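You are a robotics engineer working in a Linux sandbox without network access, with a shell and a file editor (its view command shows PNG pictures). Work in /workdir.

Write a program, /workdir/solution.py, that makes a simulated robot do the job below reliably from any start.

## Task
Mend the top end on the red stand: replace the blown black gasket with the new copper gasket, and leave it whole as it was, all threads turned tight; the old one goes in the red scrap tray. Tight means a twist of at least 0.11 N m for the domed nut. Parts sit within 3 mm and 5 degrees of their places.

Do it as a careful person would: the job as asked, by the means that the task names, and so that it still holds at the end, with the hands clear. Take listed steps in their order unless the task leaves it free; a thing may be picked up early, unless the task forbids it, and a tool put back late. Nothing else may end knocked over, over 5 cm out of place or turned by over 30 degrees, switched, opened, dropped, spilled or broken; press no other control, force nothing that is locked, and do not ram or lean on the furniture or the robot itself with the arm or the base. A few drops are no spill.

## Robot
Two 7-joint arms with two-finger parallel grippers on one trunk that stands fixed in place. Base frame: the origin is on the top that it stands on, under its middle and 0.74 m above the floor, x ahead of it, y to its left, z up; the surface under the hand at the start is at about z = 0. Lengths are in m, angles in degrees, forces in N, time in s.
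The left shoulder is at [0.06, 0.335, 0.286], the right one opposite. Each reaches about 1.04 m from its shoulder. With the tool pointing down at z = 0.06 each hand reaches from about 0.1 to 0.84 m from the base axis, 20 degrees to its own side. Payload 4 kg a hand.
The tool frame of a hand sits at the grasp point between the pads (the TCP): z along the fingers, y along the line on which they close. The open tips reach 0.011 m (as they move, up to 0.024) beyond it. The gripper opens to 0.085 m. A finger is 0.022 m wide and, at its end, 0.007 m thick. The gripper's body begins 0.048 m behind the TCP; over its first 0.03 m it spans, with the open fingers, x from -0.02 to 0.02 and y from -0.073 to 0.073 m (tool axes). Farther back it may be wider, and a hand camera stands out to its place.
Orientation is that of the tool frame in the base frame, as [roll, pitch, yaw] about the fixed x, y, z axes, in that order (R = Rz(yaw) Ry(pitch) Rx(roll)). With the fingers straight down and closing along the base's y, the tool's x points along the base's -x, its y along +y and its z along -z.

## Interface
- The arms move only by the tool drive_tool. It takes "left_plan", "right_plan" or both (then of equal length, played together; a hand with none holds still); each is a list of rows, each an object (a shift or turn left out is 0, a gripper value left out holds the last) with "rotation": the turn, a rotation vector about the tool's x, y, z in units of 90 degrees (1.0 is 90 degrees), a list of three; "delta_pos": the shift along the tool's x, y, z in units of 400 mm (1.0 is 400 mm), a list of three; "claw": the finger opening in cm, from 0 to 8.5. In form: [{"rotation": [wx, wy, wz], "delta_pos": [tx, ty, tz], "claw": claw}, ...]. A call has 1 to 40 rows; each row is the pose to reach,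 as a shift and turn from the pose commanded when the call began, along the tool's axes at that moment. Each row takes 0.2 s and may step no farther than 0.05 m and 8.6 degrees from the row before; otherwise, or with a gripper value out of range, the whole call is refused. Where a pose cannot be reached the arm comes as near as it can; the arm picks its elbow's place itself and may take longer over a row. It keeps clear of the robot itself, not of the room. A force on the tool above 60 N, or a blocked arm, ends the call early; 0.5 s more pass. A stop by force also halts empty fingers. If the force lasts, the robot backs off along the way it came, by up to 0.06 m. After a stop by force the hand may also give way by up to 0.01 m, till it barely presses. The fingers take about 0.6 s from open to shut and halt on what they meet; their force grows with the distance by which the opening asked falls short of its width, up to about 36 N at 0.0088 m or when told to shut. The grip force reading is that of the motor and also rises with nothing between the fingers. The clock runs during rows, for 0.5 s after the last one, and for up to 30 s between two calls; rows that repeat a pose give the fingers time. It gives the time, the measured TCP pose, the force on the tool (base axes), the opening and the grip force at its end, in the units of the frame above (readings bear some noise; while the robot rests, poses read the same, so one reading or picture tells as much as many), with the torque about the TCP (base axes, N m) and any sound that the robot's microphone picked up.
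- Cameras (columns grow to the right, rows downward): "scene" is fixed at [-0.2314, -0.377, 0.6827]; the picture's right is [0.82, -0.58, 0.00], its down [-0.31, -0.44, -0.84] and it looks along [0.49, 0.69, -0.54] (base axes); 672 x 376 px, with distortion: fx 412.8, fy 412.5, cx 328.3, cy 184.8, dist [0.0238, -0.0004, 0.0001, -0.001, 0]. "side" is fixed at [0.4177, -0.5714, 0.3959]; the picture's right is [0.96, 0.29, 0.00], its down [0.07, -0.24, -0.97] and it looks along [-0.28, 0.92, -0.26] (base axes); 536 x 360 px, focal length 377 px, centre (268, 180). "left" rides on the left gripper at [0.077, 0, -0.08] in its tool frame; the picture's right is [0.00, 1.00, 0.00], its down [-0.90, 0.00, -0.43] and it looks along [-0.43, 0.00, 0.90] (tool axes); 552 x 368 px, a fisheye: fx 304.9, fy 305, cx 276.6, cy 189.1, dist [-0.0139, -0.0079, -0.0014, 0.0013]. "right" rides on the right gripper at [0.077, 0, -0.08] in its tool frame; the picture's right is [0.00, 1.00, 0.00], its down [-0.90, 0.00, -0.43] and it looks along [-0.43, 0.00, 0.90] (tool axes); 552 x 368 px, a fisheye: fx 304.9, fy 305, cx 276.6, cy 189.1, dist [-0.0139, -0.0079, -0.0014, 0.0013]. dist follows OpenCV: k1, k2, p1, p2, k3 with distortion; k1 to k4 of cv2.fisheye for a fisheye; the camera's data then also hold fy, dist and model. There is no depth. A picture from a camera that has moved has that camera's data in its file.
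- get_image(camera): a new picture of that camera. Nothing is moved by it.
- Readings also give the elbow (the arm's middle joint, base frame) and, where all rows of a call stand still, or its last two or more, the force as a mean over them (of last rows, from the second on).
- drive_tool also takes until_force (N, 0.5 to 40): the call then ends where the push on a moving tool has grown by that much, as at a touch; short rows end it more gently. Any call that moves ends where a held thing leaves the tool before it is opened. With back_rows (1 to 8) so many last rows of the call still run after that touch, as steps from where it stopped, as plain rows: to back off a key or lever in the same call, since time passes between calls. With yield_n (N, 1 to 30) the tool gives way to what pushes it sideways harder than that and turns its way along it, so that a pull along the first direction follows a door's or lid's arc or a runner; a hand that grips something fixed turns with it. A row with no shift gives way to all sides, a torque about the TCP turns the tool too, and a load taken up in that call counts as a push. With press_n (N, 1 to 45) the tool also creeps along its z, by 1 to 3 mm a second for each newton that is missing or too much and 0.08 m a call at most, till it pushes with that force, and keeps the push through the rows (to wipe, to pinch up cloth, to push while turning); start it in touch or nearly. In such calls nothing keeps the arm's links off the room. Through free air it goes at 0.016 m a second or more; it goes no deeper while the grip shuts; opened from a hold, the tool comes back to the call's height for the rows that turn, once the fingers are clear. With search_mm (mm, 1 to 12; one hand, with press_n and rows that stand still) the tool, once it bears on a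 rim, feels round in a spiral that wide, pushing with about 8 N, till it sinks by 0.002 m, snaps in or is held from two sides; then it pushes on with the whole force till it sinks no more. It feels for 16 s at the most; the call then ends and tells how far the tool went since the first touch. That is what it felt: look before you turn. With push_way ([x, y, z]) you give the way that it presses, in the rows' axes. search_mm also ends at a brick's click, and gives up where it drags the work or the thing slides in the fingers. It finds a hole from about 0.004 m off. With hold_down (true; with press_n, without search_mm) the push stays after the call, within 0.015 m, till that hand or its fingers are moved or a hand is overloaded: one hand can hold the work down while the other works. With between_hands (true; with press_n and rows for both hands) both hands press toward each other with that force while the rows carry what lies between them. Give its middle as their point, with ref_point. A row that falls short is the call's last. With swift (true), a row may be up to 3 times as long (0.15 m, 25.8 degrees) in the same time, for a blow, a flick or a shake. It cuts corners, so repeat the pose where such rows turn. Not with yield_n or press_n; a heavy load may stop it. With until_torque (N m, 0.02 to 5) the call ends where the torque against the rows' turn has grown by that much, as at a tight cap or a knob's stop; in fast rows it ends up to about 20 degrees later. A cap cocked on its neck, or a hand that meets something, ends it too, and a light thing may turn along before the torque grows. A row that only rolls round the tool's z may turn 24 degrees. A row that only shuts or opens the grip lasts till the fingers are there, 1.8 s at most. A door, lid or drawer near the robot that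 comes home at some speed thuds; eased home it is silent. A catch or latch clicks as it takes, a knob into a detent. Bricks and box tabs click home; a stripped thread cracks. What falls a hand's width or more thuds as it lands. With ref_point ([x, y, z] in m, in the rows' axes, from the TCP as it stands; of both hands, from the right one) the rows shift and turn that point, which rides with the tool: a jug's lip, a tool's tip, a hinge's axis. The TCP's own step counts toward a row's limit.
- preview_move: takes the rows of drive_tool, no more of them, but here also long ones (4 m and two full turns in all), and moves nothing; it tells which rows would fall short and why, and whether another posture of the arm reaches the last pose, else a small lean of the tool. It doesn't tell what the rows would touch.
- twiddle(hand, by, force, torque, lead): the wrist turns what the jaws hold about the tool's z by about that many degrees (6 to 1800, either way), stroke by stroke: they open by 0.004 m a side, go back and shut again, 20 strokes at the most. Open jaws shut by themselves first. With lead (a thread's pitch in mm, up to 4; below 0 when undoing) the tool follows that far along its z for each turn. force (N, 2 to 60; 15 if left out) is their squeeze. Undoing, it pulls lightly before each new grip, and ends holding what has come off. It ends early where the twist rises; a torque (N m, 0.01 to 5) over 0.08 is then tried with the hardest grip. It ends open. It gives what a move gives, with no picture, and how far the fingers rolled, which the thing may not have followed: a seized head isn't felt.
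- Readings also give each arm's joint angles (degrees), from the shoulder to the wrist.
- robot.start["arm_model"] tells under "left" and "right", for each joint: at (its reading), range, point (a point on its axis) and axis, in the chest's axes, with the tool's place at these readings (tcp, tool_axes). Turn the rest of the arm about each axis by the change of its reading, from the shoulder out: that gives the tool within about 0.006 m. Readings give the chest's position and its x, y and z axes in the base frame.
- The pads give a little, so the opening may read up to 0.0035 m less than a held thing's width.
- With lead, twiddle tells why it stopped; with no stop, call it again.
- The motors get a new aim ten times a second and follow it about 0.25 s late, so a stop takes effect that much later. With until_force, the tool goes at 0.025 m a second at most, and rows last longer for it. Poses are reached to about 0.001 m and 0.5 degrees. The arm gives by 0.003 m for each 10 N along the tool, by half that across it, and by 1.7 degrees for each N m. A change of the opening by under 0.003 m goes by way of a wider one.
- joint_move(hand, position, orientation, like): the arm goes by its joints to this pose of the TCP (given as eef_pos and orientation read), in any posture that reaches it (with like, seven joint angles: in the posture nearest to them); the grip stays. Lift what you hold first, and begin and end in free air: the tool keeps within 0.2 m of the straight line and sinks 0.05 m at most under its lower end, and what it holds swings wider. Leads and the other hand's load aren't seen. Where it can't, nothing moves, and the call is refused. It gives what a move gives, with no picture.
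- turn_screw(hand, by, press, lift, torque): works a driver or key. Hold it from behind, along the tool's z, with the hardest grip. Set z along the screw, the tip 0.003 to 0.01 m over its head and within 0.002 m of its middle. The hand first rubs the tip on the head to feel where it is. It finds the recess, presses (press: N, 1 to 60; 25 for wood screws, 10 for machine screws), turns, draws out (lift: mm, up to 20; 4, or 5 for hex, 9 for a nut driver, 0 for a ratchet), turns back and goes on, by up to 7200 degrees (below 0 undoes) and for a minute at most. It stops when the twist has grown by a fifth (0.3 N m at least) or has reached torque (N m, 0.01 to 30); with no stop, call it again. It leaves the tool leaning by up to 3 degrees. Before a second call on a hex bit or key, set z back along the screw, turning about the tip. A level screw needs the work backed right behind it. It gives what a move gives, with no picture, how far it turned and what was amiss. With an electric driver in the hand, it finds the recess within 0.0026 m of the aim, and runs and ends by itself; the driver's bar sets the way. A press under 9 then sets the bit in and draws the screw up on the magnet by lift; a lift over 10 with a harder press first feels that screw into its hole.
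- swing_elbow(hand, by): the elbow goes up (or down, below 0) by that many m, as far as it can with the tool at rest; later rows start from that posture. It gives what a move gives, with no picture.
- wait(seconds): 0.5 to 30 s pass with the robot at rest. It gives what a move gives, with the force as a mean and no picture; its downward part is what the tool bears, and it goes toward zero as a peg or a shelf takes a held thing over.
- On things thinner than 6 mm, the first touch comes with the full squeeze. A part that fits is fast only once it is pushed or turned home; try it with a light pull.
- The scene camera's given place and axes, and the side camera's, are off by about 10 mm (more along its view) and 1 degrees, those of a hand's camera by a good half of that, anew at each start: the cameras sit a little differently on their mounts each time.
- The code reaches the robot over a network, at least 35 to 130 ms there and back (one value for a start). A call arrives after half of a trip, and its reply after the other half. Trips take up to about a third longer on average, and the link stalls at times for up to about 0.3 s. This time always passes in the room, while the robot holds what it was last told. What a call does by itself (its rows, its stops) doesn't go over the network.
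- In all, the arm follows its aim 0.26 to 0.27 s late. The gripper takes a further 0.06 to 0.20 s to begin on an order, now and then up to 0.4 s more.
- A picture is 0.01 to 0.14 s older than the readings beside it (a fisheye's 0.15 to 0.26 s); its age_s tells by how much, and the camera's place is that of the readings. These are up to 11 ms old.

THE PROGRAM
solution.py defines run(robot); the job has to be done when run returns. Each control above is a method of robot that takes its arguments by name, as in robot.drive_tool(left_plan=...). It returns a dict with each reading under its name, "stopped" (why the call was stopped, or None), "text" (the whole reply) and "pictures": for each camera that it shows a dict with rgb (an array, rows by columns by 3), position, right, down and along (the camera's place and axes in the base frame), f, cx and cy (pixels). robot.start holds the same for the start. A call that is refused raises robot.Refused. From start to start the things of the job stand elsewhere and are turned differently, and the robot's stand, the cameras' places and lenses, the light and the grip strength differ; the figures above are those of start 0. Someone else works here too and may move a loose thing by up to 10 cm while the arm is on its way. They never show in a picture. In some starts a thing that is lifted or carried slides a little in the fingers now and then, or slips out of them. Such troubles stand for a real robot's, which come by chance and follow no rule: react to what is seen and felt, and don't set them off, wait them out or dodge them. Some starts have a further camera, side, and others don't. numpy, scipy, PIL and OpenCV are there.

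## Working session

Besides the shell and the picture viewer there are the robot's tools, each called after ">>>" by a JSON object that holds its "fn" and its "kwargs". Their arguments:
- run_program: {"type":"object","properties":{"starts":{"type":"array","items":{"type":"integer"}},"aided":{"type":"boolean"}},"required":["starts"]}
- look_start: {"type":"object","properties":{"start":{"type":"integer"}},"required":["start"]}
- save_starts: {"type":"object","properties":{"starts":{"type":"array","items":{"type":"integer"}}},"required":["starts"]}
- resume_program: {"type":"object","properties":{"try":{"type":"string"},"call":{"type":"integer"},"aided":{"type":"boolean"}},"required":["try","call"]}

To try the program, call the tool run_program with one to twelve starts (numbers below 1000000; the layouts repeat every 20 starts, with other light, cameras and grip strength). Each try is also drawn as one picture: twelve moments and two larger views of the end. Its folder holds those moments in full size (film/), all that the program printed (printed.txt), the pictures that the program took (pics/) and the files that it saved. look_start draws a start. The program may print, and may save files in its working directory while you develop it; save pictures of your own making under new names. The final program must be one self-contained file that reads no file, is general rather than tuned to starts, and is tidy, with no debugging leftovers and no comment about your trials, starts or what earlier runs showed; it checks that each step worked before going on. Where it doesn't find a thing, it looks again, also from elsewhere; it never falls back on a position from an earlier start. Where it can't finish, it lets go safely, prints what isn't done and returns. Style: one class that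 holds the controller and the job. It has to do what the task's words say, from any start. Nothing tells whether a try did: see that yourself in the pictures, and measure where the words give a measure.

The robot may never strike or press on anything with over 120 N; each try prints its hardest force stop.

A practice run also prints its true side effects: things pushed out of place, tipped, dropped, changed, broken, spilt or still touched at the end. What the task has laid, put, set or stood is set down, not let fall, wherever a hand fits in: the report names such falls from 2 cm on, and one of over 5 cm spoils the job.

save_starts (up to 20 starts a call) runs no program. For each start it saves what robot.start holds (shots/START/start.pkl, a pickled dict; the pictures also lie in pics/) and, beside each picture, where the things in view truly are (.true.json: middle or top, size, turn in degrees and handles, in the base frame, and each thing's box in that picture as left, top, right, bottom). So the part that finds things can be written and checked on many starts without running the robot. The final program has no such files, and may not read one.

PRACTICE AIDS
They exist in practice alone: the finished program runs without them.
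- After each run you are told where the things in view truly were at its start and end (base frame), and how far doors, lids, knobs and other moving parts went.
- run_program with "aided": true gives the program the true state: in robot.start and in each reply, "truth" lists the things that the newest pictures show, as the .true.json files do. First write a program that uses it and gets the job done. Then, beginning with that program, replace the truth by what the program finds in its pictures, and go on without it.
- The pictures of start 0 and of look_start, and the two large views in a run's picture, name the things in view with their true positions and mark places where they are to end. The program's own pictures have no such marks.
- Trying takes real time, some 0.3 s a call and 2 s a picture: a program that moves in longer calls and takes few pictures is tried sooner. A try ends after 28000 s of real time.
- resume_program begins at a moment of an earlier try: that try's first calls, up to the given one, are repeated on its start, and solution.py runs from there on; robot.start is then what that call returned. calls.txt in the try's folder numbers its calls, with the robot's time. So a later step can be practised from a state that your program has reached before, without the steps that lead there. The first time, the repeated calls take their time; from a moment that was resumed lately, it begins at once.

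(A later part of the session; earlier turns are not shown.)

```bash
cd /workdir; ls; ls dev; wc -l dev/job.py; ls runs | tail -20
```

```text
dev
layouts.txt
pics
runs
shots
solution.py
start0
E12.pkl
M12.pkl
N14.pkl
N19.pkl
S.pkl
base.py
base2.py
base3.py
e1.py
e2.py
e3.py
e4.py
e5.py
e6.py
e7.py
e8.py
e9.py
eye.py
geo.py
job.py
job_v1.py
job_v2.py
lg.sh
m0.npy
m1.npy
mk.sh
mock.py
mock2.py
models.py
p1.py
p2.py
p3.py
p4.py
p5.py
p6.py
p7.py
q1.py
q10.py
q11.py
q12.py
q13.py
q2.py
q3.py
q4.py
q5.py
q6.py
q7.py
q8.py
q9.py
sh.sh
st31.pkl
st47.pkl
t0.py
t1.py
t10.py
t11.py
t12.py
t13.py
t14.py
t15.py
t16.py
t17.py
t2.py
t3.py
t4.py
t5.py
t6.py
t7.py
t8.py
t9.py
tail.py
tools.py
v1.py
x1.py
x2.py
x3.py
x4.py
1253 dev/job.py
018_start116
018_start117
019_start100
019_start103
019_start105
019_start107
019_start108
019_start111
020_start100
020_start103
020_start105
020_start106
020_start107
020_start108
020_start111
020_start112
020_start116
020_start117
020_start39
020_start60
```

```bash
cd /workdir; sed -n 1,420p dev/job.py
```

```text
"""Changes the head gasket of the top end on the red stand, with the right hand and its camera.

The four domed nuts come off and are stood on the bench. The head is lifted by its valve springs,
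with camshaft and rocker carrier riding on it. The gaskets are changed by their tabs, and all goes
back in reverse. Parts are found by drawing their outlines onto the edges in the pictures.

A pose is (place, axes). The hand is told by place, heading (where its camera points, in degrees
and not wrapped, so that it also tells the wrist's winding) and lean (back from the camera's side).
"""
import itertools
import re

import cv2
import numpy as np
from scipy import ndimage
from scipy.optimize import least_squares
from scipy.spatial.transform import Rotation


def turn(axis, degrees):
    return Rotation.from_euler(axis, degrees, degrees=True).as_matrix()


def wrap(angle, period=360):
    return (angle + period / 2) % period - period / 2


def bearing(vector):
    return np.degrees(np.arctan2(vector[1], vector[0]))


def up(z):
    return np.array([0.0, 0.0, z])


def level(place, z=0.0):
    return np.array([place[0], place[1], z])


def apart(one, other):
    """Distance as seen from above."""
    return np.linalg.norm((one - other)[..., :2], axis=-1)


def raised(pose, z):
    return pose[0] + up(z), pose[1]


def tilt(pose):
    return np.degrees(np.arccos(min(pose[1][2, 2], 1.0)))


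def tool_axes(heading, lean=0.0):
    return turn('z', heading) @ np.diag([1.0, -1.0, -1.0]) @ turn('y', lean)


def pinching(place, heading, lean):
    """The hand's pose that has its fingertips over the place and its TCP at the place's height."""
    return place - PINCH * level(tool_axes(heading, lean)[:, 2]), heading, lean


def tip_reach(opening):
    """How far the fingertips stand out beyond the TCP."""
    return np.sqrt(0.058 ** 2 - (max(opening - 0.012, 0) / 2) ** 2) - 0.0339


def creases(image, faint):
    """The edges in a picture, as doubled angles whose length nears 1 where the step is well over `faint`."""
    doubled = ((np.gradient(image, axis=1) + 1j * np.gradient(image, axis=0)) ** 2).sum(2)
    field = doubled / (np.abs(doubled) + faint ** 2)
    return np.dstack([field.real, field.imag]).astype(np.float32)


def draw_nut(axes, sight):
    """A nut with these axes as seen along the z of `sight`, 0.5 mm a pixel and lit from above."""
    across = np.arange(-28, 29, dtype=np.float32) / 2
    u, v, w = np.meshgrid(across, across, np.arange(-13, 13, 0.2, dtype=np.float32), sparse=True)
    x, y, z = (a * u + b * v + c * w for a, b, c in np.float32(axes.T @ sight))
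    radius, flats = np.hypot(x, y), np.maximum(np.abs(x), 0.5 * np.abs(x) + 0.866 * np.abs(y))
    solid = (z < -7.5) & (radius < 8.5) | (z < 2.2) & (flats < 7) | (np.hypot(radius, z - 3.2) < 5.8)
    solid &= (z > -9) & ((radius > 3.6) | (z > 1))
    depth = cv2.GaussianBlur(np.where(solid.any(2), 0.2 * solid.argmax(2), 16), (0, 0), 0.6)
    normals = np.dstack([*np.gradient(depth, 0.5)[::-1], -np.ones_like(depth)])
    light = np.maximum(normals @ sight[2] / np.linalg.norm(normals, axis=2), 0) * solid.any(2)
    return cv2.GaussianBlur(light, (0, 0), 1)[..., None]


# Outlines are rows of (point, tangent) in mm, about the middle of the four studs,
# with the gasket's tab toward -y and z up from the part's foot.

def edge(x0, y0, x1, y1, z):
    length = np.hypot(x1 - x0, y1 - y0)
    count = max(int(length / 1.5), 2)
    u = (np.arange(count) + 0.5) / count
    return np.c_[x0 + (x1 - x0) * u, y0 + (y1 - y0) * u,
                 np.tile([z, (x1 - x0) / length, (y1 - y0) / length, 0], (count, 1))]


def arc(x, y, radius, z, first=0, last=360):
    count = max(int(np.radians(last - first) * radius / 1.2), 3)
    a = np.radians(first + (last - first) * (np.arange(count) + 0.5) / count)
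    return np.c_[x + radius * np.cos(a), y + radius * np.sin(a), np.full(count, z),
                 -np.sin(a), np.cos(a), np.zeros(count)]


def mirrored(*lines):
    return np.vstack(lines + tuple(line * [-1, 1, 1, 1, -1, 1] for line in lines))


def plate(x, y0, y1, r, z, gap=0):
    """A rectangle with round corners, left open for `gap` to each side of the middle of its low end."""
    return mirrored(edge(gap, y0, x - r, y0, z), arc(x - r, y0 + r, r, z, 270, 360),
                    edge(x, y0 + r, x, y1 - r, z), arc(x - r, y1 - r, r, z, 0, 90), edge(x - r, y1, 0, y1, z))


def part(name, lines, solids, floors, swatch=((0, 0, 0),), tint=lambda red, blue, light: True):
    """A part's edges, the boxes that it fills, the heights it may stand at, and where it shows which colour."""
    rows = np.vstack(lines)
    return {'name': name, 'points': rows[:, :3] / 1000, 'tangents': rows[:, 3:], 'floors': floors,
            'solids': np.reshape(solids, (-1, 2, 3)) / 1000, 'swatch': np.array(swatch) / 1000, 'tint': tint}


STAND_BOLTS = [(x, y, 8) for x in (-48, 48) for y in (-56, 64)]
STUDS = [(24, -29), (-24, 29), (24, 29), (-24, -29)]
TAB_LINES = mirrored(edge(11, -69, 11, -42, 2), edge(0, -72.6, 8, -72.6, 2))
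GASKET_LINES = [plate(36, -40, 52, 9, 2, gap=12), TAB_LINES, plate(22.5, 38, 46.6, 1, 2), arc(0, 0, 19.9, 2),
                *(arc(x, y, 4.8, 2) for x, y in STUDS)]
GASKET_SOLIDS = [[(-36, -40, 0), (36, 52, 1)], [(-11, -73, 0), (11, -40, 1)]]
GASKET_SWATCH = [(30, 14, 2), (-30, 14, 2), (30, -16, 2), (0, 31, 2), (-12, -31, 2)]
GASKET_RIM = np.array([(x, 49.2, 0) for x in range(-20, 21, 5)]) / 1000
DARK = 1.1    # between black gasket and bare metal, as a share of the picture's middle brightness
HEAD_LINES = np.vstack([
    plate(45.9, -50, 57, 14, 36.5), plate(11.7, -7, 7, 1, 86.5),
    mirrored(edge(0, 47, 22.7, 47, 40), edge(22.7, 39, 22.7, 47, 40), edge(0, 38, 26, 38, 76),
             edge(0, -38, 26, -38, 76), edge(32.8, 15, 32.8, 31, 76), edge(32.8, -31, 32.8, -15, 76),
             arc(33, 0, 13.7, 76, 95, 150), arc(33, 0, 13.7, 76, 210, 265))])
HEAD_SOLIDS = np.array([[(-44, -48, 0), (44, 55, 33)], [(-31, -37, 33), (31, 37, 75)], [(-11, -6.5, 75), (11, 6.5, 86)],
                        [(-28, -4, 75), (28, 4, 82)], [(-19, 39, 33), (19, 45, 73)]])
CYLINDER_SOLIDS = [[(-45, -49, 12), (45, 56, 94)], *([(x - 4.5, y - 4.5, 99), (x + 4.5, y + 4.5, 185)] for x, y in STUDS)]
ENGINE_BULK = np.array([[(-50, -54, 12), (50, 61, 195)]]) / 1000

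ENGINE = part('top end', [HEAD_LINES + [0, 0, 97, 0, 0, 0], TAB_LINES + [0, 0, 96, 0, 0, 0], plate(58, -66, 74, 1, 8),
                          *(arc(x, y, 7, z) for x, y, z in STAND_BOLTS)],
              [*HEAD_SOLIDS + [0, 0, 97], *CYLINDER_SOLIDS, *([(x - 9, y - 9, 174), (x + 9, y + 9, 191)] for x, y in STUDS)], [0])
HEAD = part('head', [HEAD_LINES, *(arc(x, y, 5, 76) for x, y in STUDS)], HEAD_SOLIDS, [0])
OLD_GASKET = part('old gasket', GASKET_LINES, GASKET_SOLIDS, [0.002, 0.02], GASKET_SWATCH,
                  lambda red, blue, light: blue > 0.82 and red < 1.3 and light < DARK)
NEW_GASKET = part('new gasket', GASKET_LINES + [arc(0, 0, 23, 2)], GASKET_SOLIDS, [0.02, 0.002], GASKET_SWATCH,
                  lambda red, blue, light: blue < 0.82 and red > 1.05)
TRAY = part('scrap tray', [plate(62.3, -84.6, 84.6, 9, 23)], [], [0],
            [(x, y, 4) for x in (-50, 50) for y in (-60, 0, 60)], lambda red, blue, light: red > 1.8)

# Heights over the bench, and the sizes that the fingers meet (m).
GASKET_SEAT, HEAD_SEAT, NUT_SEAT, THREAD_START, STUD_TOP, TRAY_FLOOR = 0.096, 0.097, 0.173, 0.181, 0.185, 0.004
TRAVEL_HEIGHT, WRIST_RANGE = 0.24, 152
PITCH = 0.00125
PINCH = 0.0175    # how far beyond the TCP the pads meet a small thing
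NUT_WIDTH, NUT_GRIP, NUT_OPEN = 0.014, 0.0275, 0.023
NUT_POSTURES = [turn('z', yaw) for yaw in range(0, 60, 15)] + [turn('z', yaw) @ turn('y', 98) for yaw in range(0, 360, 15)]
HEAD_WIDTH, HEAD_GRIP, HEAD_OPEN = 0.065, np.array([0, 0.002, 0.0595]), 0.078
TAB_WIDTH, TAB_GRIP, TAB_OPEN = 0.0215, np.array([0, -0.065, 0.001]), 0.036
TORQUE_AIM, TORQUE_ENOUGH = 0.2, 0.135
ATTEMPTS = 5
FLAT = [25, 15]

# The robot's own footprint; the hand as discs (ahead, aside, height, radius) about its fingertips;
# and what a load and the fingers round it need of the bench, as discs (ahead, aside, radius).
RIGHT_BASE, LEFT_BASE = np.array([0.06, -0.33, 0]), np.array([0.06, 0.33, 0])
HAND_ROOM = [*((0, 0, height, 0.05) for height in (0.1, 0.17, 0.24, 0.31)), *((0, y, 0.065, 0.024) for y in (-0.05, 0.05)),
             *((0.08, y, 0.1, 0.025) for y in (-0.033, 0, 0.033))]
NUT_ROOM = {'discs': [(0, 0, 0.016), (0, -0.015, 0.014), (0, 0.015, 0.014)], 'height': NUT_GRIP, 'radius': 0.016}
HEAD_ROOM = {'discs': [(x, y, 0.023) for x in (-0.03, 0, 0.033) for y in (-0.024, 0, 0.024)],
             'height': HEAD_GRIP[2], 'radius': 0.062}
ALL_ROUND = np.arange(-180, 180, 15)
CELL = 0.003


class TopEndRepair:
    def __init__(self, robot):
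        self.robot = robot
        self.reading = robot.start
        self.adopt_measured_pose()
        self.mount = np.zeros(6)    # how far the hand camera sits off its given place and axes
        self.poses = {}             # where each part was last known to be
        self.held = None            # the part in the hand, with its pose in the tool's frame
        self.engine = self.gasket_seat = self.bench = None
        self.overviews = []         # pictures of the bench as it was at first
        self.taken = {}             # places on the bench that are in use, as (middle, radius)
        self.nuts = []

    # ---------------------------------------------------------------- moving

    def tool(self):
        return (np.array(self.reading['right_eef_pos']),
                Rotation.from_euler('xyz', self.reading['right_orientation'], degrees=True).as_matrix())

    def fingertips(self):
        place, axes = self.tool()
        return place + PINCH * axes[:, 2]

    def opening(self):
        return self.reading['right_opening']

    def holds(self, width):
        return abs(self.opening() - width) < 0.003

    def adopt_measured_pose(self):
        self.aim = self.place, axes = self.tool()
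        wound = self.reading['right_joint angles'][6] + bearing(self.place - RIGHT_BASE)
        self.heading = wound + wrap(bearing(axes[:, 1]) + 90 - wound)
        self.lean = round(np.degrees(np.arcsin(axes[2, 0])) / 3) * 3

    def here(self):
        return self.place, self.heading, self.lean

    @staticmethod
    def line(start, end, step=0.045, opening=None):
        """Waypoints (place, heading, lean, opening) from start to end, easing into the last."""
        length = np.linalg.norm(end[0] - start[0])
        most = 23.5 if start[2] == end[2] == 0 and length < 0.004 else 8.3
        count = int(np.ceil(max(length / step, np.hypot(end[1] - start[1], end[2] - start[2]) / most, 1e-6)))
        shares = [i / count for i in range(1, count)]
        shares += [1 - rest / length for rest in (0.012, 0.004, 0.001) if rest < 0.6 * length / count] + [1]
        return [(*(a + (b - a) * share for a, b in zip(start, end)), opening) for share in shares]

    def rows(self, way):
        rows, turning = [], np.zeros(3)
        for place, heading, lean, opening in way:
            short = Rotation.from_matrix(self.aim[1].T @ tool_axes(heading, lean)).as_rotvec(degrees=True)
            long = short * (1 - 360 / max(np.linalg.norm(short), 1e-9))
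            turning = min(short, long, key=lambda other: np.linalg.norm(other - turning))
            rows.append({'delta_pos': (self.aim[1].T @ (place - self.aim[0]) / 0.4).tolist(),
                         'rotation': (turning / 90).tolist()})
            if opening is not None:
                rows[-1]['claw'] = 100 * opening
        return rows

    def drive(self, way, **options):
        """Plays the waypoints. False if a touch, a twist or a lost load ended them early."""
        for first in range(0, len(way), 40):
            start, rows = self.place, way[first:first + 40]
            self.reading = self.robot.drive_tool(right_plan=self.rows(rows), **options)
            self.place, self.heading, self.lean, _ = rows[-1]
            self.aim = self.place, tool_axes(self.heading, self.lean)
            stopped = self.reading['stopped']
            if stopped and 'until_force' in options and 'measured' not in stopped:
                along = (self.place - start) / np.linalg.norm(self.place - start)
                self.place = start + along * ((self.tool()[0] - start) @ along)
                self.aim = self.place, self.aim[1]
            elif stopped or 'press_n' in options:
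                self.adopt_measured_pose()
            if stopped and not options and 'left the tool' not in stopped:
                raise RuntimeError(stopped)
            if stopped:
                return False
        return True

    def move(self, place, heading=None, lean=None, step=0.045, **options):
        end = place, self.heading if heading is None else heading, self.lean if lean is None else lean
        return self.drive(self.line(self.here(), end, step), **options)

    def feel(self, place, force):
        """Moves gently toward the place. True if something stopped the hand on the way."""
        return not self.move(place, step=0.004, until_force=force)

    def grip(self, opening):
        self.drive([(*self.here(), opening)] * 2)

    def settle(self):
        """Trims the aim in free air until the hand reads where it was told to be."""
        for _ in range(2):
            place, axes = self.tool()
            shift, twist = place - self.place, Rotation.from_matrix(axes @ self.aim[1].T).as_rotvec()
            if np.linalg.norm(shift) > 0.008:
                raise RuntimeError('the arm fell short of its aim')
            if np.abs(shift).max() < 0.0006 and np.linalg.norm(twist) < 0.007:
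                return
            self.aim = self.aim[0] + 0.7 * shift, Rotation.from_rotvec(0.7 * twist).as_matrix() @ self.aim[1]
            self.drive([(*self.here(), None)])

    def reach(self, way):
        """How many of the waypoints the arm can reach, one after the other."""
        short = self.robot.preview_move(right_plan=self.rows(way)).get('right hand would fall short')
        return int(re.search(r'\d+', short).group()) - 1 if short else len(way)

    def route(self, place, heading, lean):
        """The corners of a way to the pose: straight up, across above everything, and straight down.

        Close to either shoulder the hand does its turning farther out. None if there is no way."""
        there = place, heading, lean
        if apart(place, self.place) < 0.008 and abs(heading - self.heading) + abs(lean - self.lean) < 8:
            return [self.here(), there] if self.reach([(*there, None)]) else None
        height = max(TRAVEL_HEIGHT + (0.022 if self.held and self.held[0] is HEAD else 0), place[2])
        start = level(self.place, max(height, self.place[2])), self.heading, self.lean
        end = level(place, height), heading, lean
        hub = (self.place + place) / 2
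        for base, least in ((RIGHT_BASE, 0.42), (LEFT_BASE, 0.24)):
            hub = level(base + (hub - base) * max(least / apart(hub, base), 1), height)
        facing = bearing(hub - RIGHT_BASE)
        turning = [(hub, np.clip(pose[1], facing - WRIST_RANGE, facing + WRIST_RANGE), pose[2]) for pose in (start, end)]
        choices = [[self.here(), start, end, there], [self.here(), start, *turning, end, there]]
        if min(apart(self.place, RIGHT_BASE), apart(place, RIGHT_BASE)) < 0.36 and abs(heading - self.heading) > 60:
            choices.reverse()
        for corners in choices:
            way = [(*(a + (b - a) * share for a, b in zip(one, other)), None)
                   for one, other in zip(corners, corners[1:]) for share in np.arange(1, 7) / 6]
            if self.reach(way) == len(way):
                return corners
        return None

    def travel(self, place, heading, lean=0, opening=None, exact=True):
        """False if the load was lost on the way."""
        corners = self.route(place, heading, lean)
        if not corners:
            raise RuntimeError('there is no way for the arm')
        way = [(*self.here(), None)]
        for start, end in zip(corners, corners[1:]):
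            rising = end[0][2] > start[0][2] and end is not corners[-1]
            way += self.line(start, end, 0.025 if self.held else 0.045, None if rising else opening)
        if not self.drive(way):
            return False
        if exact:
            self.settle()
        return True

    def first_reachable(self, hand_poses):
        """The first (place, heading, lean) that the arm can travel to, with its heading wound to suit the wrist."""
        for place, heading, lean in hand_poses:
            facing = bearing(place - RIGHT_BASE)
            hand = place, facing + wrap(heading - facing), lean
            if self.route(*hand):
                return hand
        return None

    def hand_for(self, pose):
        """The hand's place, heading and lean that bring the held part to the pose."""
        _, offset, relative = self.held
        axes = pose[1] @ relative.T
        heading = self.heading + wrap(bearing(axes[:, 1]) + 90 - self.heading)
        lean = np.degrees(np.arcsin(axes[2, 0]))
        return pose[0] - tool_axes(heading, lean) @ offset, heading, lean

    def held_pose(self):
        (place, axes), (_, offset, relative) = self.tool(), self.held
        return place + axes @ offset, axes @ relative

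    def note_held(self, model, pose):
        place, axes = self.tool()
        self.held = model, (pose[0] - place) @ axes, axes.T @ pose[1]

    def release(self):
        if self.held:
            self.poses[self.held[0]['name']], self.held = self.held_pose(), None
        self.grip(min(max(self.opening() + 0.014, 0.026), 0.08))

    def put_down(self):
        """Lowers whatever is in the fingers until it rests, lets go and lifts the hand clear."""
        if self.opening() > 0.003 and self.reading['right_grasp_force'] > 5:
            self.feel(level(self.place, 0.015), 8 if self.opening() > 0.04 else 3)
        self.release()
        self.move(self.place + up(0.05))

    def untwist(self):
        """Goes back to the arm's usual posture if the shoulder has swung round or the wrist has turned over."""
        angles = self.reading['right_joint angles']
        if not self.held and (abs(angles[0] - bearing(self.place - RIGHT_BASE)) > 75 or angles[5] < 0):
            self.move(level(self.place, 0.42))
            self.reading = self.robot.joint_move(hand='right', position=[0.36, -0.03, 0.42], orientation=[180, 0, 90],
                                                 like=[45, 15, 0, 70, 0, 95, 45])
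            self.adopt_measured_pose()

    def stow_left_arm(self, shoulder):
        """Folds the left arm out to its side, its shoulder turned by the given angle."""
        angles = [shoulder, -10, shoulder + 75, 80, 10, 100, -150]
        model = self.robot.start['arm_model']['left']
        place, axes = np.array(model['tcp']), np.array(model['tool_axes']).T
        for angle, at, point, axis in reversed(list(zip(angles, model['at'], model['point'], model['axis']))):
            rotation = Rotation.from_rotvec(np.array(axis) * (angle - at), degrees=True).as_matrix()
            place, axes = point + rotation @ (place - point), rotation @ axes
        self.reading = self.robot.joint_move(
            hand='left', position=(place + self.robot.start['chest position']).tolist(),
            orientation=Rotation.from_matrix(axes).as_euler('xyz', degrees=True).tolist(), like=angles)

    # ---------------------------------------------------------------- seeing

    def look(self):
        picture = self.robot.get_image(camera='right')['pictures']['right']
        image = cv2.GaussianBlur(np.asarray(picture['rgb'], np.float32), (0, 0), 0.6)
        half, tip = self.opening() / 2 - 0.0015, tip_reach(self.opening()) + 0.002
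        finger = np.array([[(-0.013, half, -0.03), (0.013, half + 0.018, tip)],
                           [(-0.019, half, -0.07), (0.019, half + 0.05, tip - 0.04)]])
        screens = {'fingers': (self.tool(), np.vstack([finger, finger * [1, -1, 1]]))}
        if self.engine:
            screens[ENGINE['name']] = self.engine, np.array(CYLINDER_SOLIDS) / 1000
        if self.held:
            screens[self.held[0]['name']] = self.held_pose(), self.held[0]['solids']
        axes = np.array([picture['right'], picture['down'], picture['along']], float).T
        return {'image': image / max(np.median(image.max(2)), 1), 'position': np.array(picture['position'], float),
                'axes': Rotation.from_matrix(axes).as_matrix(), 'focal': np.array([picture['f'], picture['fy']]),
                'centre': np.array([picture['cx'], picture['cy']]), 'dist': list(picture['dist']), 'screens': screens,
                'hand': self.here()}

    def look_from(self, hand_poses):
        """A picture from the first of the poses that the arm can reach; None if it reaches none."""
        self.untwist()
        hand = self.first_reachable(hand_poses)
        if hand:
            self.travel(*hand, opening=None if self.held else 0.085, exact=False)
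        return hand and self.look()

    def look_around(self, place):
        """Yields pictures of the place from above, each from another side or from higher up."""
        heading = self.heading
        for height, side in itertools.product((0.3, 0.4), (0, 180, 90, -90)):
            offsets = [(0, 0.55 * height, 0), (0, -0.55 * height, 0)] if self.held else [(0.03, 0, 0)]
            spots = [level(place, height) + turn('z', heading + side) @ offset for offset in offsets]
            view = self.look_from((spot, heading + side, 0) for spot in sorted(spots, key=lambda spot: -spot[0]))
            if view:
                yield view
```

```bash
cd /workdir; sed -n 420,830p dev/job.py
```

```text
    def camera(self, view, mount=None):
        mount = self.mount if mount is None else mount
        return view['position'] + view['axes'] @ mount[:3], view['axes'] @ Rotation.from_rotvec(mount[3:]).as_matrix()

    def project(self, view, points, mount=None):
        place, axes = self.camera(view, mount)
        local = (points - place) @ axes
        radial = np.maximum(np.hypot(local[..., 0], local[..., 1]), 1e-9)
        angle = np.arctan2(radial, local[..., 2])
        bent = angle * np.polyval([*view['dist'][::-1], 1], np.minimum(angle, 1.4) ** 2)
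        return local[..., :2] * (bent / radial)[..., None] * view['focal'] + view['centre']

    def visible(self, view, points, **screens):
        """Which points lie in the picture with no box between them and the camera."""
        pixels = self.project(view, points)
        seen = (pixels > 4).all(-1) & (pixels < np.array(view['image'].shape[1::-1]) - 5).all(-1)
        for (place, axes), boxes in {**view['screens'], **screens}.values():
            local = (points - place) @ axes
            way = (self.camera(view)[0] - place) @ axes - local + 1e-9
            for low, high in boxes:
                cuts = (low - local) / way, (high - local) / way
                enter, leave = np.minimum(*cuts).max(-1), np.maximum(*cuts).min(-1)
                seen &= (enter > leave) | (leave < 0.005) | (enter > 1)
        return seen

    @staticmethod
    def sample(view, pixels):
        x, y = np.moveaxis(pixels.astype(np.float32), -1, 0)
        return cv2.remap(view['image'], x, y, cv2.INTER_CUBIC, borderMode=cv2.BORDER_REPLICATE)

    def from_above(self, view, middle, grid, **screens):
        """The picture laid onto the level plane through `middle` (rows along y), and where it is valid."""
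        points = middle + np.stack(np.broadcast_arrays(grid, grid[:, None], 0), axis=-1)
        return self.sample(view, self.project(view, points)), self.visible(view, points, **screens)

    def outline(self, view, model, pose):
        """Which of the model's points show, their pixels, and the directions across its edges there."""
        points = pose[0] + model['points'] @ pose[1].T
        seen = self.visible(view, points, **{model['name']: (pose, model['solids'])})
        pixels = self.project(view, points[seen])
        along = self.project(view, points[seen] + 1e-4 * model['tangents'][seen] @ pose[1].T) - pixels
        return seen, pixels, along[:, ::-1] * [1, -1] / np.linalg.norm(along, axis=1)[:, None]

    def agreement(self, view, model, pose):
        """From 0 to 1: how well the picture shows this part, in its own colour, at this pose."""
        seen, pixels, normals = self.outline(view, model, pose)
        if seen.mean() < 0.2:
            return 0.0
        swatch = pose[0] + model['swatch'] @ pose[1].T
        swatch = swatch[self.visible(view, swatch, **{model['name']: (pose, [])})]
        if len(swatch):
            red, green, blue = np.median(self.sample(view, self.project(view, swatch)[None])[0], axis=0) + 1e-3
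            if not model['tint'](red / green, blue / green, green):
                return 0.0
        across, along = (((self.sample(view, (pixels + way)[None]) - self.sample(view, (pixels - way)[None])) ** 2).sum(2)
                         for way in (normals, normals[:, ::-1] * [1, -1]))
        return float(np.mean((across - along) / (across + along + 0.06 ** 2)))

    def match_edges(self, view, model, pose, span):
        """For each point of the model that shows: the strongest edge near it, within `span` metres."""
        seen, pixels, normals = self.outline(view, model, pose)
        if seen.sum() < 8:
            return None
        distances = np.linalg.norm(pose[0] + model['points'][seen] @ pose[1].T - self.camera(view)[0], axis=1)
        width = np.clip(span * view['focal'][0] / distances, 1.2, 30)
        steps = np.arange(-int(4 * width.max()) - 2, int(4 * width.max()) + 3) / 2
        profiles = self.sample(view, pixels[:, None] + steps[:, None] * normals[:, None])
        slopes = 2 * np.linalg.norm(np.gradient(ndimage.uniform_filter1d(profiles, 3, axis=0), axis=1), axis=2)
        peaks = (slopes[:, 1:-1] >= slopes[:, :-2]) & (slopes[:, 1:-1] > slopes[:, 2:])
        merit = peaks * np.sqrt(slopes[:, 1:-1]) * np.exp(-0.5 * (steps[1:-1] / width[:, None]) ** 2)
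        best = merit.argmax(1) + 1
        before, at, after = (slopes[np.arange(len(best)), best + i] for i in (-1, 0, 1))
        offsets = steps[best] + 0.25 * np.clip((before - after) / np.minimum(before - 2 * at + after, -1e-9), -1, 1)
        return view, seen, pixels + offsets[:, None] * normals, normals, np.clip(at / 0.06 - 0.15, 0, 1) * (merit.max(1) > 0)

    def adjust(self, matches, model, pose, free, tolerance):
        """Moves the pose onto the matched edges. `free` names its freedoms; a 'C' also frees the camera's mount."""
        matches = [match for match in matches if match]
        if not matches:
            return pose
        free = np.array([letter in free for letter in 'xyzXYZCCCCCC'])
        scale = np.repeat([1e-3, 1e-2, 1e-3, 3e-3], 3)
        weights = np.concatenate([match[4] for match in matches])

        def unpack(x):
            change = np.zeros(12)
            change[free] = x * scale[free]
            return (pose[0] + change[:3], pose[1] @ Rotation.from_rotvec(change[3:6]).as_matrix()), self.mount + change[6:]

        def misses(x):
            (place, axes), mount = unpack(x)
            points = place + model['points'] @ axes.T
            across = [((self.project(view, points[seen], mount) - pixels) * normals).sum(1)
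                      for view, seen, pixels, normals, _ in matches]
            return np.r_[np.concatenate(across) * weights, 0.1 * x]

        pose, self.mount = unpack(least_squares(misses, np.zeros(free.sum()), loss='cauchy', f_scale=tolerance, max_nfev=15).x)
        return pose

    def fit(self, views, model, pose, free='xyZ', spans=(0.003, 0.0015, 0.0008, 0.0005)):
        for span in spans:
            matches = [self.match_edges(view, model, pose, span) for view in views]
            pose = self.adjust(matches, model, pose, free, max(span * 600, 0.4))
        return pose

    def search(self, view, model, middle, radius, yaws=np.arange(-180, 180, 7.5), cell=0.002):
        """Yields the upright poses near `middle` at which the model's edges agree best with the picture."""
        size, count = int(np.linalg.norm(model['points'][:, :2], axis=1).max() / cell) + 2, int(radius / cell)
        grid = np.arange(-count - size, count + size + 1) * cell
        scores = np.zeros((len(yaws), 2 * count + 1, 2 * count + 1), np.float32)
        for z in np.unique(model['points'][:, 2]):
            image, valid = self.from_above(view, middle + up(z), grid)
            field = cv2.GaussianBlur(creases(image, 0.04) * valid[..., None], (0, 0), 0.8)
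            layer = model['points'][:, 2] == z
            for score, yaw in zip(scores, yaws):
                spots = np.rint((model['points'][layer] @ turn('z', yaw).T)[:, :2] / cell).astype(int) + size
                tangents = model['tangents'][layer] @ turn('z', yaw).T
                doubled = -(tangents[:, 0] + 1j * tangents[:, 1]) ** 2
                stamp = np.zeros((2 * size + 1, 2 * size + 1, 2), np.float32)
                np.add.at(stamp, (spots[:, 1], spots[:, 0]), np.c_[doubled.real, doubled.imag])
                score += cv2.matchTemplate(field, stamp, cv2.TM_CCORR)
        for _ in range(3):
            index, row, column = np.unravel_index(scores.argmax(), scores.shape)
            yield middle + np.array([column - count, row - count, 0]) * cell, turn('z', yaws[index])
            scores[:, max(row - 10, 0):row + 11, max(column - 10, 0):column + 11] = 0

    def best_fit(self, view, model, guesses, free):
        """The pose that the picture bears out, starting from the guesses; None if it bears out none."""
        best, least = None, 0.5
        for guess in guesses:
            pose = self.fit([view], model, guess, free)
            agreement = self.agreement(view, model, pose)
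            if agreement > least:
                best, least = pose, agreement
            if agreement > (0.9 if model is TRAY else 0.65):
                break
        return best

    def spot(self, view, model, near, radius):
        """The part's pose in this picture: on the studs, if it was near them, or else on the bench."""
        pose = None
        if model is TRAY:
            known = [self.poses[TRAY['name']]] if TRAY['name'] in self.poses else []
            return self.best_fit(view, TRAY, itertools.chain(known, self.search(view, TRAY, level(near), 0.33)), 'xyZ')
        if apart(near, self.engine[0]) < 0.07:
            seat = raised(self.engine, HEAD_SEAT if model is HEAD else GASKET_SEAT)
            hanging = ((seat[0] + up(z), seat[1] @ turn('x', angle)) for z in np.arange(0, 0.095, 0.01)
                       for angle in ((0,) if model is HEAD else (0, 10, -10, 20, -20, 30, -30)))
            pose = self.best_fit(view, model, [seat], 'xyzZ') or self.best_fit(view, model, hanging, 'xyzXYZ')
        for floor in model['floors']:
            free = 'xyzXYZ' if floor < 0.01 and model is not HEAD else 'xyzZ'
            pose = pose or self.best_fit(view, model, self.search(view, model, level(near, floor), radius), free)
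        return pose

    def find(self, model, *views):
        """Finds a part in the given pictures or, failing that, in new ones taken round its last place."""
        near = self.poses.get(model['name'], self.engine)[0]
        for view in itertools.chain(views, self.look_around(near)):
            pose = self.spot(view, model, near, 0.03) or self.spot(view, model, near, 0.33)
            if pose:
                self.poses[model['name']] = pose
                return pose
        raise RuntimeError(f'the {model["name"]} is nowhere to be seen')

    def see_held(self):
        """Measures how the part sits in the fingers now. False if it is not there."""
        model, (place, axes), pivot = self.held[0], self.held_pose(), self.fingertips()
        guesses = ((pivot + axes @ turn('x', angle) @ (axes.T @ (place - pivot) + shift), axes @ turn('x', angle))
                   for angle in (0, -6, 6, -12, 12, -20, 20, -30)
                   for shift in ((0, 0, 0), (0, 0, -0.005), (0, 0.005, 0), (0, -0.005, 0)))
        pose = self.opening() > 0.003 and self.best_fit(self.look(), model, guesses, 'xyzXZ')
        if pose:
            self.note_held(model, pose)
        return bool(pose)

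    def see_nut(self, view, near, others=()):
        """The pose of a nut that stands or lies within about 14 mm of the place; None if there is none."""
        place, camera = self.camera(view)
        along = level(near, 0.008) - place
        sight = np.array([np.cross(camera[:, 1], along), np.cross(along, np.cross(camera[:, 1], along)), along]).T
        sight /= np.linalg.norm(sight, axis=0)
        grid = np.arange(-56, 57) * 0.0005
        rays = along + grid[:, None] * sight[:, 0] + grid[:, None, None] * sight[:, 1]
        image = np.log(np.maximum(self.sample(view, self.project(view, place + rays)), 0) + 0.1)
        field = cv2.GaussianBlur(creases(image, 0.08), (0, 0), 1.3)
        disc = np.float32(np.hypot(*np.mgrid[-28:29, -28:29]) < 27)
        strength = np.sqrt(cv2.matchTemplate((field ** 2).sum(2), disc, cv2.TM_CCORR) + 15)
        places = (place + rays * (0.0085 - place[2]) / rays[..., 2:])[28:-28, 28:-28]
        bolts = self.engine[0] + np.array(STAND_BOLTS) / 1000 @ self.engine[1].T
        allowed = np.all([apart(places, other) > 0.008 for other in (*bolts, *others)], axis=0)
        best, least = None, 0.4
        for axes in NUT_POSTURES:
            stamp = cv2.GaussianBlur(creases(draw_nut(axes, sight), 0.09), (0, 0), 1.3) * disc[..., None]
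            score = allowed * cv2.matchTemplate(field, stamp / np.linalg.norm(stamp), cv2.TM_CCORR) / strength + 0.04 * axes[2, 2]
            if score.max() > least:
                best, least = (level(places.reshape(-1, 3)[score.argmax()]), axes), score.max()
        return best

    def changes(self, view, before):
        """Where something of a nut's size differs between two pictures from one side, as (plainness, place)."""
        grid = np.arange(-330, 331) * 0.001
        (now, valid), (then, also) = (self.from_above(picture, level(self.engine[0], 0.005), grid, bulk=(self.engine, ENGINE_BULK))
                                      for picture in (view, before))
        now, then = (np.log(np.maximum(image, 0) + 0.1) for image in (now, then))
        now -= cv2.GaussianBlur(now - then, (0, 0), 12)
        differing = np.maximum(now - cv2.dilate(then, None), cv2.erode(then, None) - now).max(2)
        differing = np.clip(differing / 0.1 - 0.3, 0, 1) * (valid & also)
        plainness = cv2.GaussianBlur(differing, (0, 0), 5) - 1.5 * cv2.GaussianBlur(differing, (0, 0), 14)
        peaks = (plainness == ndimage.maximum_filter(plainness, 15)) & (plainness > 0.08)
        return [(plainness[row, column], self.engine[0] + [grid[column], grid[row], 0]) for row, column in np.argwhere(peaks)]

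    # ---------------------------------------------------------------- room on the bench

    def map_bench(self, views):
        """Maps how far each spot is from anything on the bench ('ground') and from anything tall ('air')."""
        grid = np.arange(-110, 111) * CELL
        points = self.engine[0] + np.stack(np.broadcast_arrays(grid, grid[:, None], 0), axis=-1)
        layers = [self.from_above(view, self.engine[0], grid, bulk=(self.engine, ENGINE_BULK)) for view in views]
        mosaic = np.ma.median(np.ma.array([np.log(np.maximum(image, 0.02)) for image, _ in layers],
                                          mask=[np.dstack([~valid] * 3) for _, valid in layers]), axis=0)
        known, mosaic = ~np.ma.getmaskarray(mosaic)[..., 0], mosaic.filled(0)
        hue = ndimage.uniform_filter(mosaic[..., ::2] - mosaic[..., 1:2], (2, 2, 1))
        local = np.abs((points - self.engine[0]) @ self.engine[1] - [0, 0.004, 0])[..., :2]
        off_stand = (local - [0.058, 0.07]).max(-1)
        robot = np.min([apart(points, base) for base in (up(0), LEFT_BASE, RIGHT_BASE)], axis=0) < 0.08
        free = np.zeros_like(known)
        for bare, tolerance in (((off_stand > 0.008) & (off_stand < 0.022), 0.22),
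                                (apart(points, np.array([0.06, 0.15, 0])) < 0.03, 0.07)):
            if (bare & known).any():
                alike = known & (np.linalg.norm(hue - np.median(hue[bare & known], axis=0), axis=2) < tolerance)
                alike &= ndimage.morphological_gradient(mosaic[..., 1], 3) < 0.3
                labels, _ = ndimage.label(ndimage.binary_opening(alike & ~robot, iterations=3))
                free |= np.isin(labels, labels[bare]) & (labels > 0)
        free = ndimage.binary_closing(free, iterations=2) & (off_stand > 0)
        tray = self.poses[TRAY['name']]
        low = free | (np.abs((points - tray[0]) @ tray[1])[..., :2] < [0.066, 0.088]).all(-1)
        tall = ndimage.binary_erosion(~low, iterations=12) | robot | ((local - [0.047, 0.055]).max(-1) < 0)
        self.bench = {'points': points, 'ground': ndimage.distance_transform_edt(free) * CELL,
                      'air': ndimage.distance_transform_edt(~tall) * CELL}

    def clearance(self, kind, points):
        return ndimage.map_coordinates(self.bench[kind], (points - self.bench['points'][0, 0])[:, 1::-1].T / CELL, order=1)

    def air_room(self, places, heading, lean=0):
        """How much room the hand has to spare from tall things when its fingertips are at these places."""
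        return np.min([self.clearance('air', places + tool_axes(heading, lean) @ (ahead, aside, -height)) - radius
                       for ahead, aside, height, radius in HAND_ROOM], axis=0)

    def ground_room(self, places, heading, need):
        """How much room a load and the fingers have to spare on the bench at these places."""
        spare = []
        for ahead, aside, radius in need['discs']:
            points = places + turn('z', heading) @ (ahead, aside, 0)
            spare.append(self.clearance('ground', points) - radius)
            spare += [apart(points, middle) - size - radius for middle, size in self.taken.values()]
        return np.min(spare, axis=0)

    def choose_spot(self, need, headings, lean=0):
        """A free place near the engine to set something down, as the hand's pose there."""
        points = self.bench['points']
        places = points[(self.bench['ground'] > 0.015) & (np.abs(apart(points, RIGHT_BASE) - 0.49) < 0.21)]
        merits = np.array([np.minimum(self.air_room(places, heading, lean), self.ground_room(places, heading, need))
                           for heading in headings])
        merits = np.where(merits > 0, np.minimum(merits, 0.016) - 0.02 * apart(places, self.engine[0]), -np.inf)
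        for _ in range(60):
            which, best = np.unravel_index(merits.argmax(), merits.shape)
            if merits[which, best] == -np.inf:
                break
            hand = self.first_reachable([pinching(level(places[best], need['height']), headings[which], lean)])
            if hand:
                return hand
            merits[np.ix_(np.abs(wrap(np.subtract(headings, headings[which]))) < 20, apart(places, places[best]) < 0.03)] = -np.inf
        raise RuntimeError('there is no free place on the bench')

    def set_down(self, name, need, headings, lean, force):
        """Stands the load on a free place and lets go. False if it was lost before that."""
        width = self.opening()
        self.taken.pop(name, None)
        for attempt in range(ATTEMPTS):
            place, heading, _ = self.choose_spot(need, headings, lean)
            if not self.travel(place + up(0.03), heading, lean):
                return False
            self.feel(place - up(0.012), force)
            if not self.holds(width):
                return False
            if self.place[2] < place[2] + 0.008:
                self.taken[name] = level(self.fingertips()), need['radius']
                self.release()
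                return True
            self.taken[name, attempt] = level(self.fingertips()), need['radius']
        raise RuntimeError('every place that looked free is in use')

    # ---------------------------------------------------------------- surveying

    def survey(self):
        try:
            self.stow_left_arm(25)
        except self.robot.Refused:
            self.travel(np.array([0.4, -0.2, 0.42]), self.heading, exact=False)
            self.stow_left_arm(25)
        for x, y, heading in ((0.25, 0.08, 180), (0.33, 0.08, 0), (0.35, -0.15, 90), (0.35, 0.2, 0), (0.55, 0, 0)):
            view = self.look_from([(np.array([x, y, 0.42]), heading, 0)])
            if view and self.measure_engine(view):
                return
        raise RuntimeError('the top end is nowhere to be seen')

    def measure_engine(self, overview):
        """Finds the top end, then looks at it from all sides, which also shows how the camera is mounted."""
        pose = next(self.search(overview, ENGINE, level(self.place), 0.26))
        if self.agreement(overview, ENGINE, self.fit([overview], ENGINE, pose, 'xyzZ')) < 0.35:
            return False
        studs = [pose[0] + pose[1] @ (x / 1000, y / 1000, 0) for x, y in STUDS]
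        nearest = min(studs, key=lambda stud: apart(stud, LEFT_BASE))
        self.stow_left_arm(float(np.clip(-bearing(nearest - LEFT_BASE), 15, 60)))
        views = [overview]
        for heading, ahead, height in ((180, -0.01, 0.3), (90, -0.01, 0.3), (0, -0.01, 0.3), (0, 0.08, 0.34), (-90, -0.01, 0.3)):
            view = self.look_from((level(pose[0], height) + turn('z', heading + off) @ (ahead, 0, 0), heading + off, 0)
                                  for off in (0, 25, -25))
            views += [view] if view else []
        matches = []
        for view in views:
            own = next(self.search(view, ENGINE, pose[0], 0.026, bearing(pose[1][:, 0]) + np.array([-4, 0, 4]), 0.0015))
            matches.append(self.match_edges(view, ENGINE, self.fit([view], ENGINE, own, 'xyzZ'), 0.0006))
        for tolerance in (10, 2):
            pose = self.adjust(matches, ENGINE, pose, 'xyZC', tolerance)
        pose = self.fit(views, ENGINE, pose, 'xyZC', (0.0012, 0.0008, 0.0005, 0.0005))
        if len(views) < 4 or np.mean([self.agreement(view, ENGINE, pose) for view in views]) < 0.5:
            self.mount = np.zeros(6)
            return False
        self.engine, self.gasket_seat, self.overviews = pose, raised(pose, GASKET_SEAT), views
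        self.poses.update({HEAD['name']: raised(pose, HEAD_SEAT), OLD_GASKET['name']: self.gasket_seat})
        self.nuts = [{'name': f'nut {number}', 'stud': pose[0] + pose[1] @ (x / 1000, y / 1000, 0)}
                     for number, (x, y) in enumerate(STUDS, 1)]
        self.find(TRAY, *views)
        self.map_bench(views)
        gasket = self.find(NEW_GASKET, *views)
        self.taken['tab'] = gasket[0] + gasket[1] @ TAB_GRIP, 0.055
        self.taken[HEAD['name']] = self.choose_spot(HEAD_ROOM, self.head_headings(pose))[0], HEAD_ROOM['radius']
        return True

    # ---------------------------------------------------------------- nuts

    def measure_stroke(self, nut):
        """Finds the headings between which the hand can turn over a stud: whole flats, starting square on."""
        self.untwist()
        stud, facing = nut['stud'], bearing(nut['stud'] - RIGHT_BASE)
        outward = max(bearing(stud - LEFT_BASE), -60)
        hand = self.first_reachable((level(stud, 0.225), outward + off, 0) for off in (0, 30, -30, 60, 120))
        if not hand:
            raise RuntimeError(f'{nut["name"]} is out of reach')
        self.travel(*hand, opening=None if self.holds(NUT_WIDTH) else NUT_OPEN)
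        ends = []
        for side in (-1, 1):
            headings = np.r_[np.arange(self.heading, facing + side * WRIST_RANGE, side * 8)[:39], facing + side * WRIST_RANGE]
            count = self.reach([(level(stud, NUT_SEAT + NUT_GRIP), heading, 0, None) for heading in headings])
            ends.append(headings[max(count - 1, 0)])
        stroke = (ends[1] - ends[0]) // 60 * 60
        if stroke < 60:
            raise RuntimeError(f'there is no room to turn {nut["name"]}')
        low = ends[0] + (bearing(self.engine[1][:, 1]) - ends[0]) % 60
        nut['low'] = low if low + stroke <= ends[1] else (ends[0] + ends[1] - stroke) / 2
        nut['high'] = nut['low'] + stroke

    def regrip(self, place, heading):
        """Waypoints that open the fingers, roll to the heading and shut them on the nut again."""
        return [(*self.here(), NUT_OPEN), (self.place, self.heading, 0, None),
                *self.line((self.place, self.heading, 0), (place, heading, 0)), (place, heading, 0, 0.0)]

    def comes_off(self, nut):
        """Pulls lightly on the gripped nut. True if it follows the hand past the end of the thread."""
        self.feel(level(nut['stud'], THREAD_START + NUT_GRIP + 0.009), 5)
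        return self.holds(NUT_WIDTH) and self.tool()[0][2] > THREAD_START + NUT_GRIP + 0.005

    def unscrew(self, nut, height):
        """Turns the nut up its stud from that height, stroke by stroke, until it is off or the fingers find none."""
        stroke = nut['high'] - nut['low']
        for turned in np.arange(0, 3300, stroke):
            place = level(nut['stud'], min(height + PITCH * turned / 360, THREAD_START) + NUT_GRIP)
            end = place + up(PITCH * stroke / 360 + 0.0012)
            self.drive(self.regrip(place, nut['low']) + self.line((place, nut['low'], 0), (end, nut['high'], 0))
                       + [(end, nut['high'], 0, None)])
            nearly_off = height + PITCH * (turned + stroke) / 360 > THREAD_START - 0.0018
            if not self.holds(NUT_WIDTH) or nearly_off and self.comes_off(nut):
                return
        raise RuntimeError(f'{nut["name"]} does not come off')

    def take_from_stud(self, nut, height):
        """Unscrews the nut that stands at that height on its stud. False if there is none."""
        self.measure_stroke(nut)
        self.move(self.place, nut['low'])
        if not self.feel(level(nut['stud'], height + NUT_GRIP), 8):
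            self.unscrew(nut, height)
        return self.holds(NUT_WIDTH)

    def park_nut(self, nut):
        """Stands the held nut on the bench and sees it there. If it is lost, finds it again."""
        for _ in range(ATTEMPTS):
            parked = self.holds(NUT_WIDTH) and self.set_down(nut['name'], NUT_ROOM, ALL_ROUND, 0, 2.5)
            nut.update(place=level(self.fingertips()), heading=self.heading, centred=True)
            if parked and self.still_stands(nut):
                return
            if apart(nut['place'], nut['stud']) > 0.02 or not self.take_from_stud(nut, THREAD_START):
                break
        self.recover_nut(nut)

    def still_stands(self, nut):
        """Hovers over the place where the nut was left. True if it is seen upright there."""
        self.untwist()
        hand = self.first_reachable([(level(nut['place'], 0.08), nut['heading'], 0)])
        pose = hand and self.travel(*hand, opening=0.03) and self.see_nut(self.look(), nut['place'])
```

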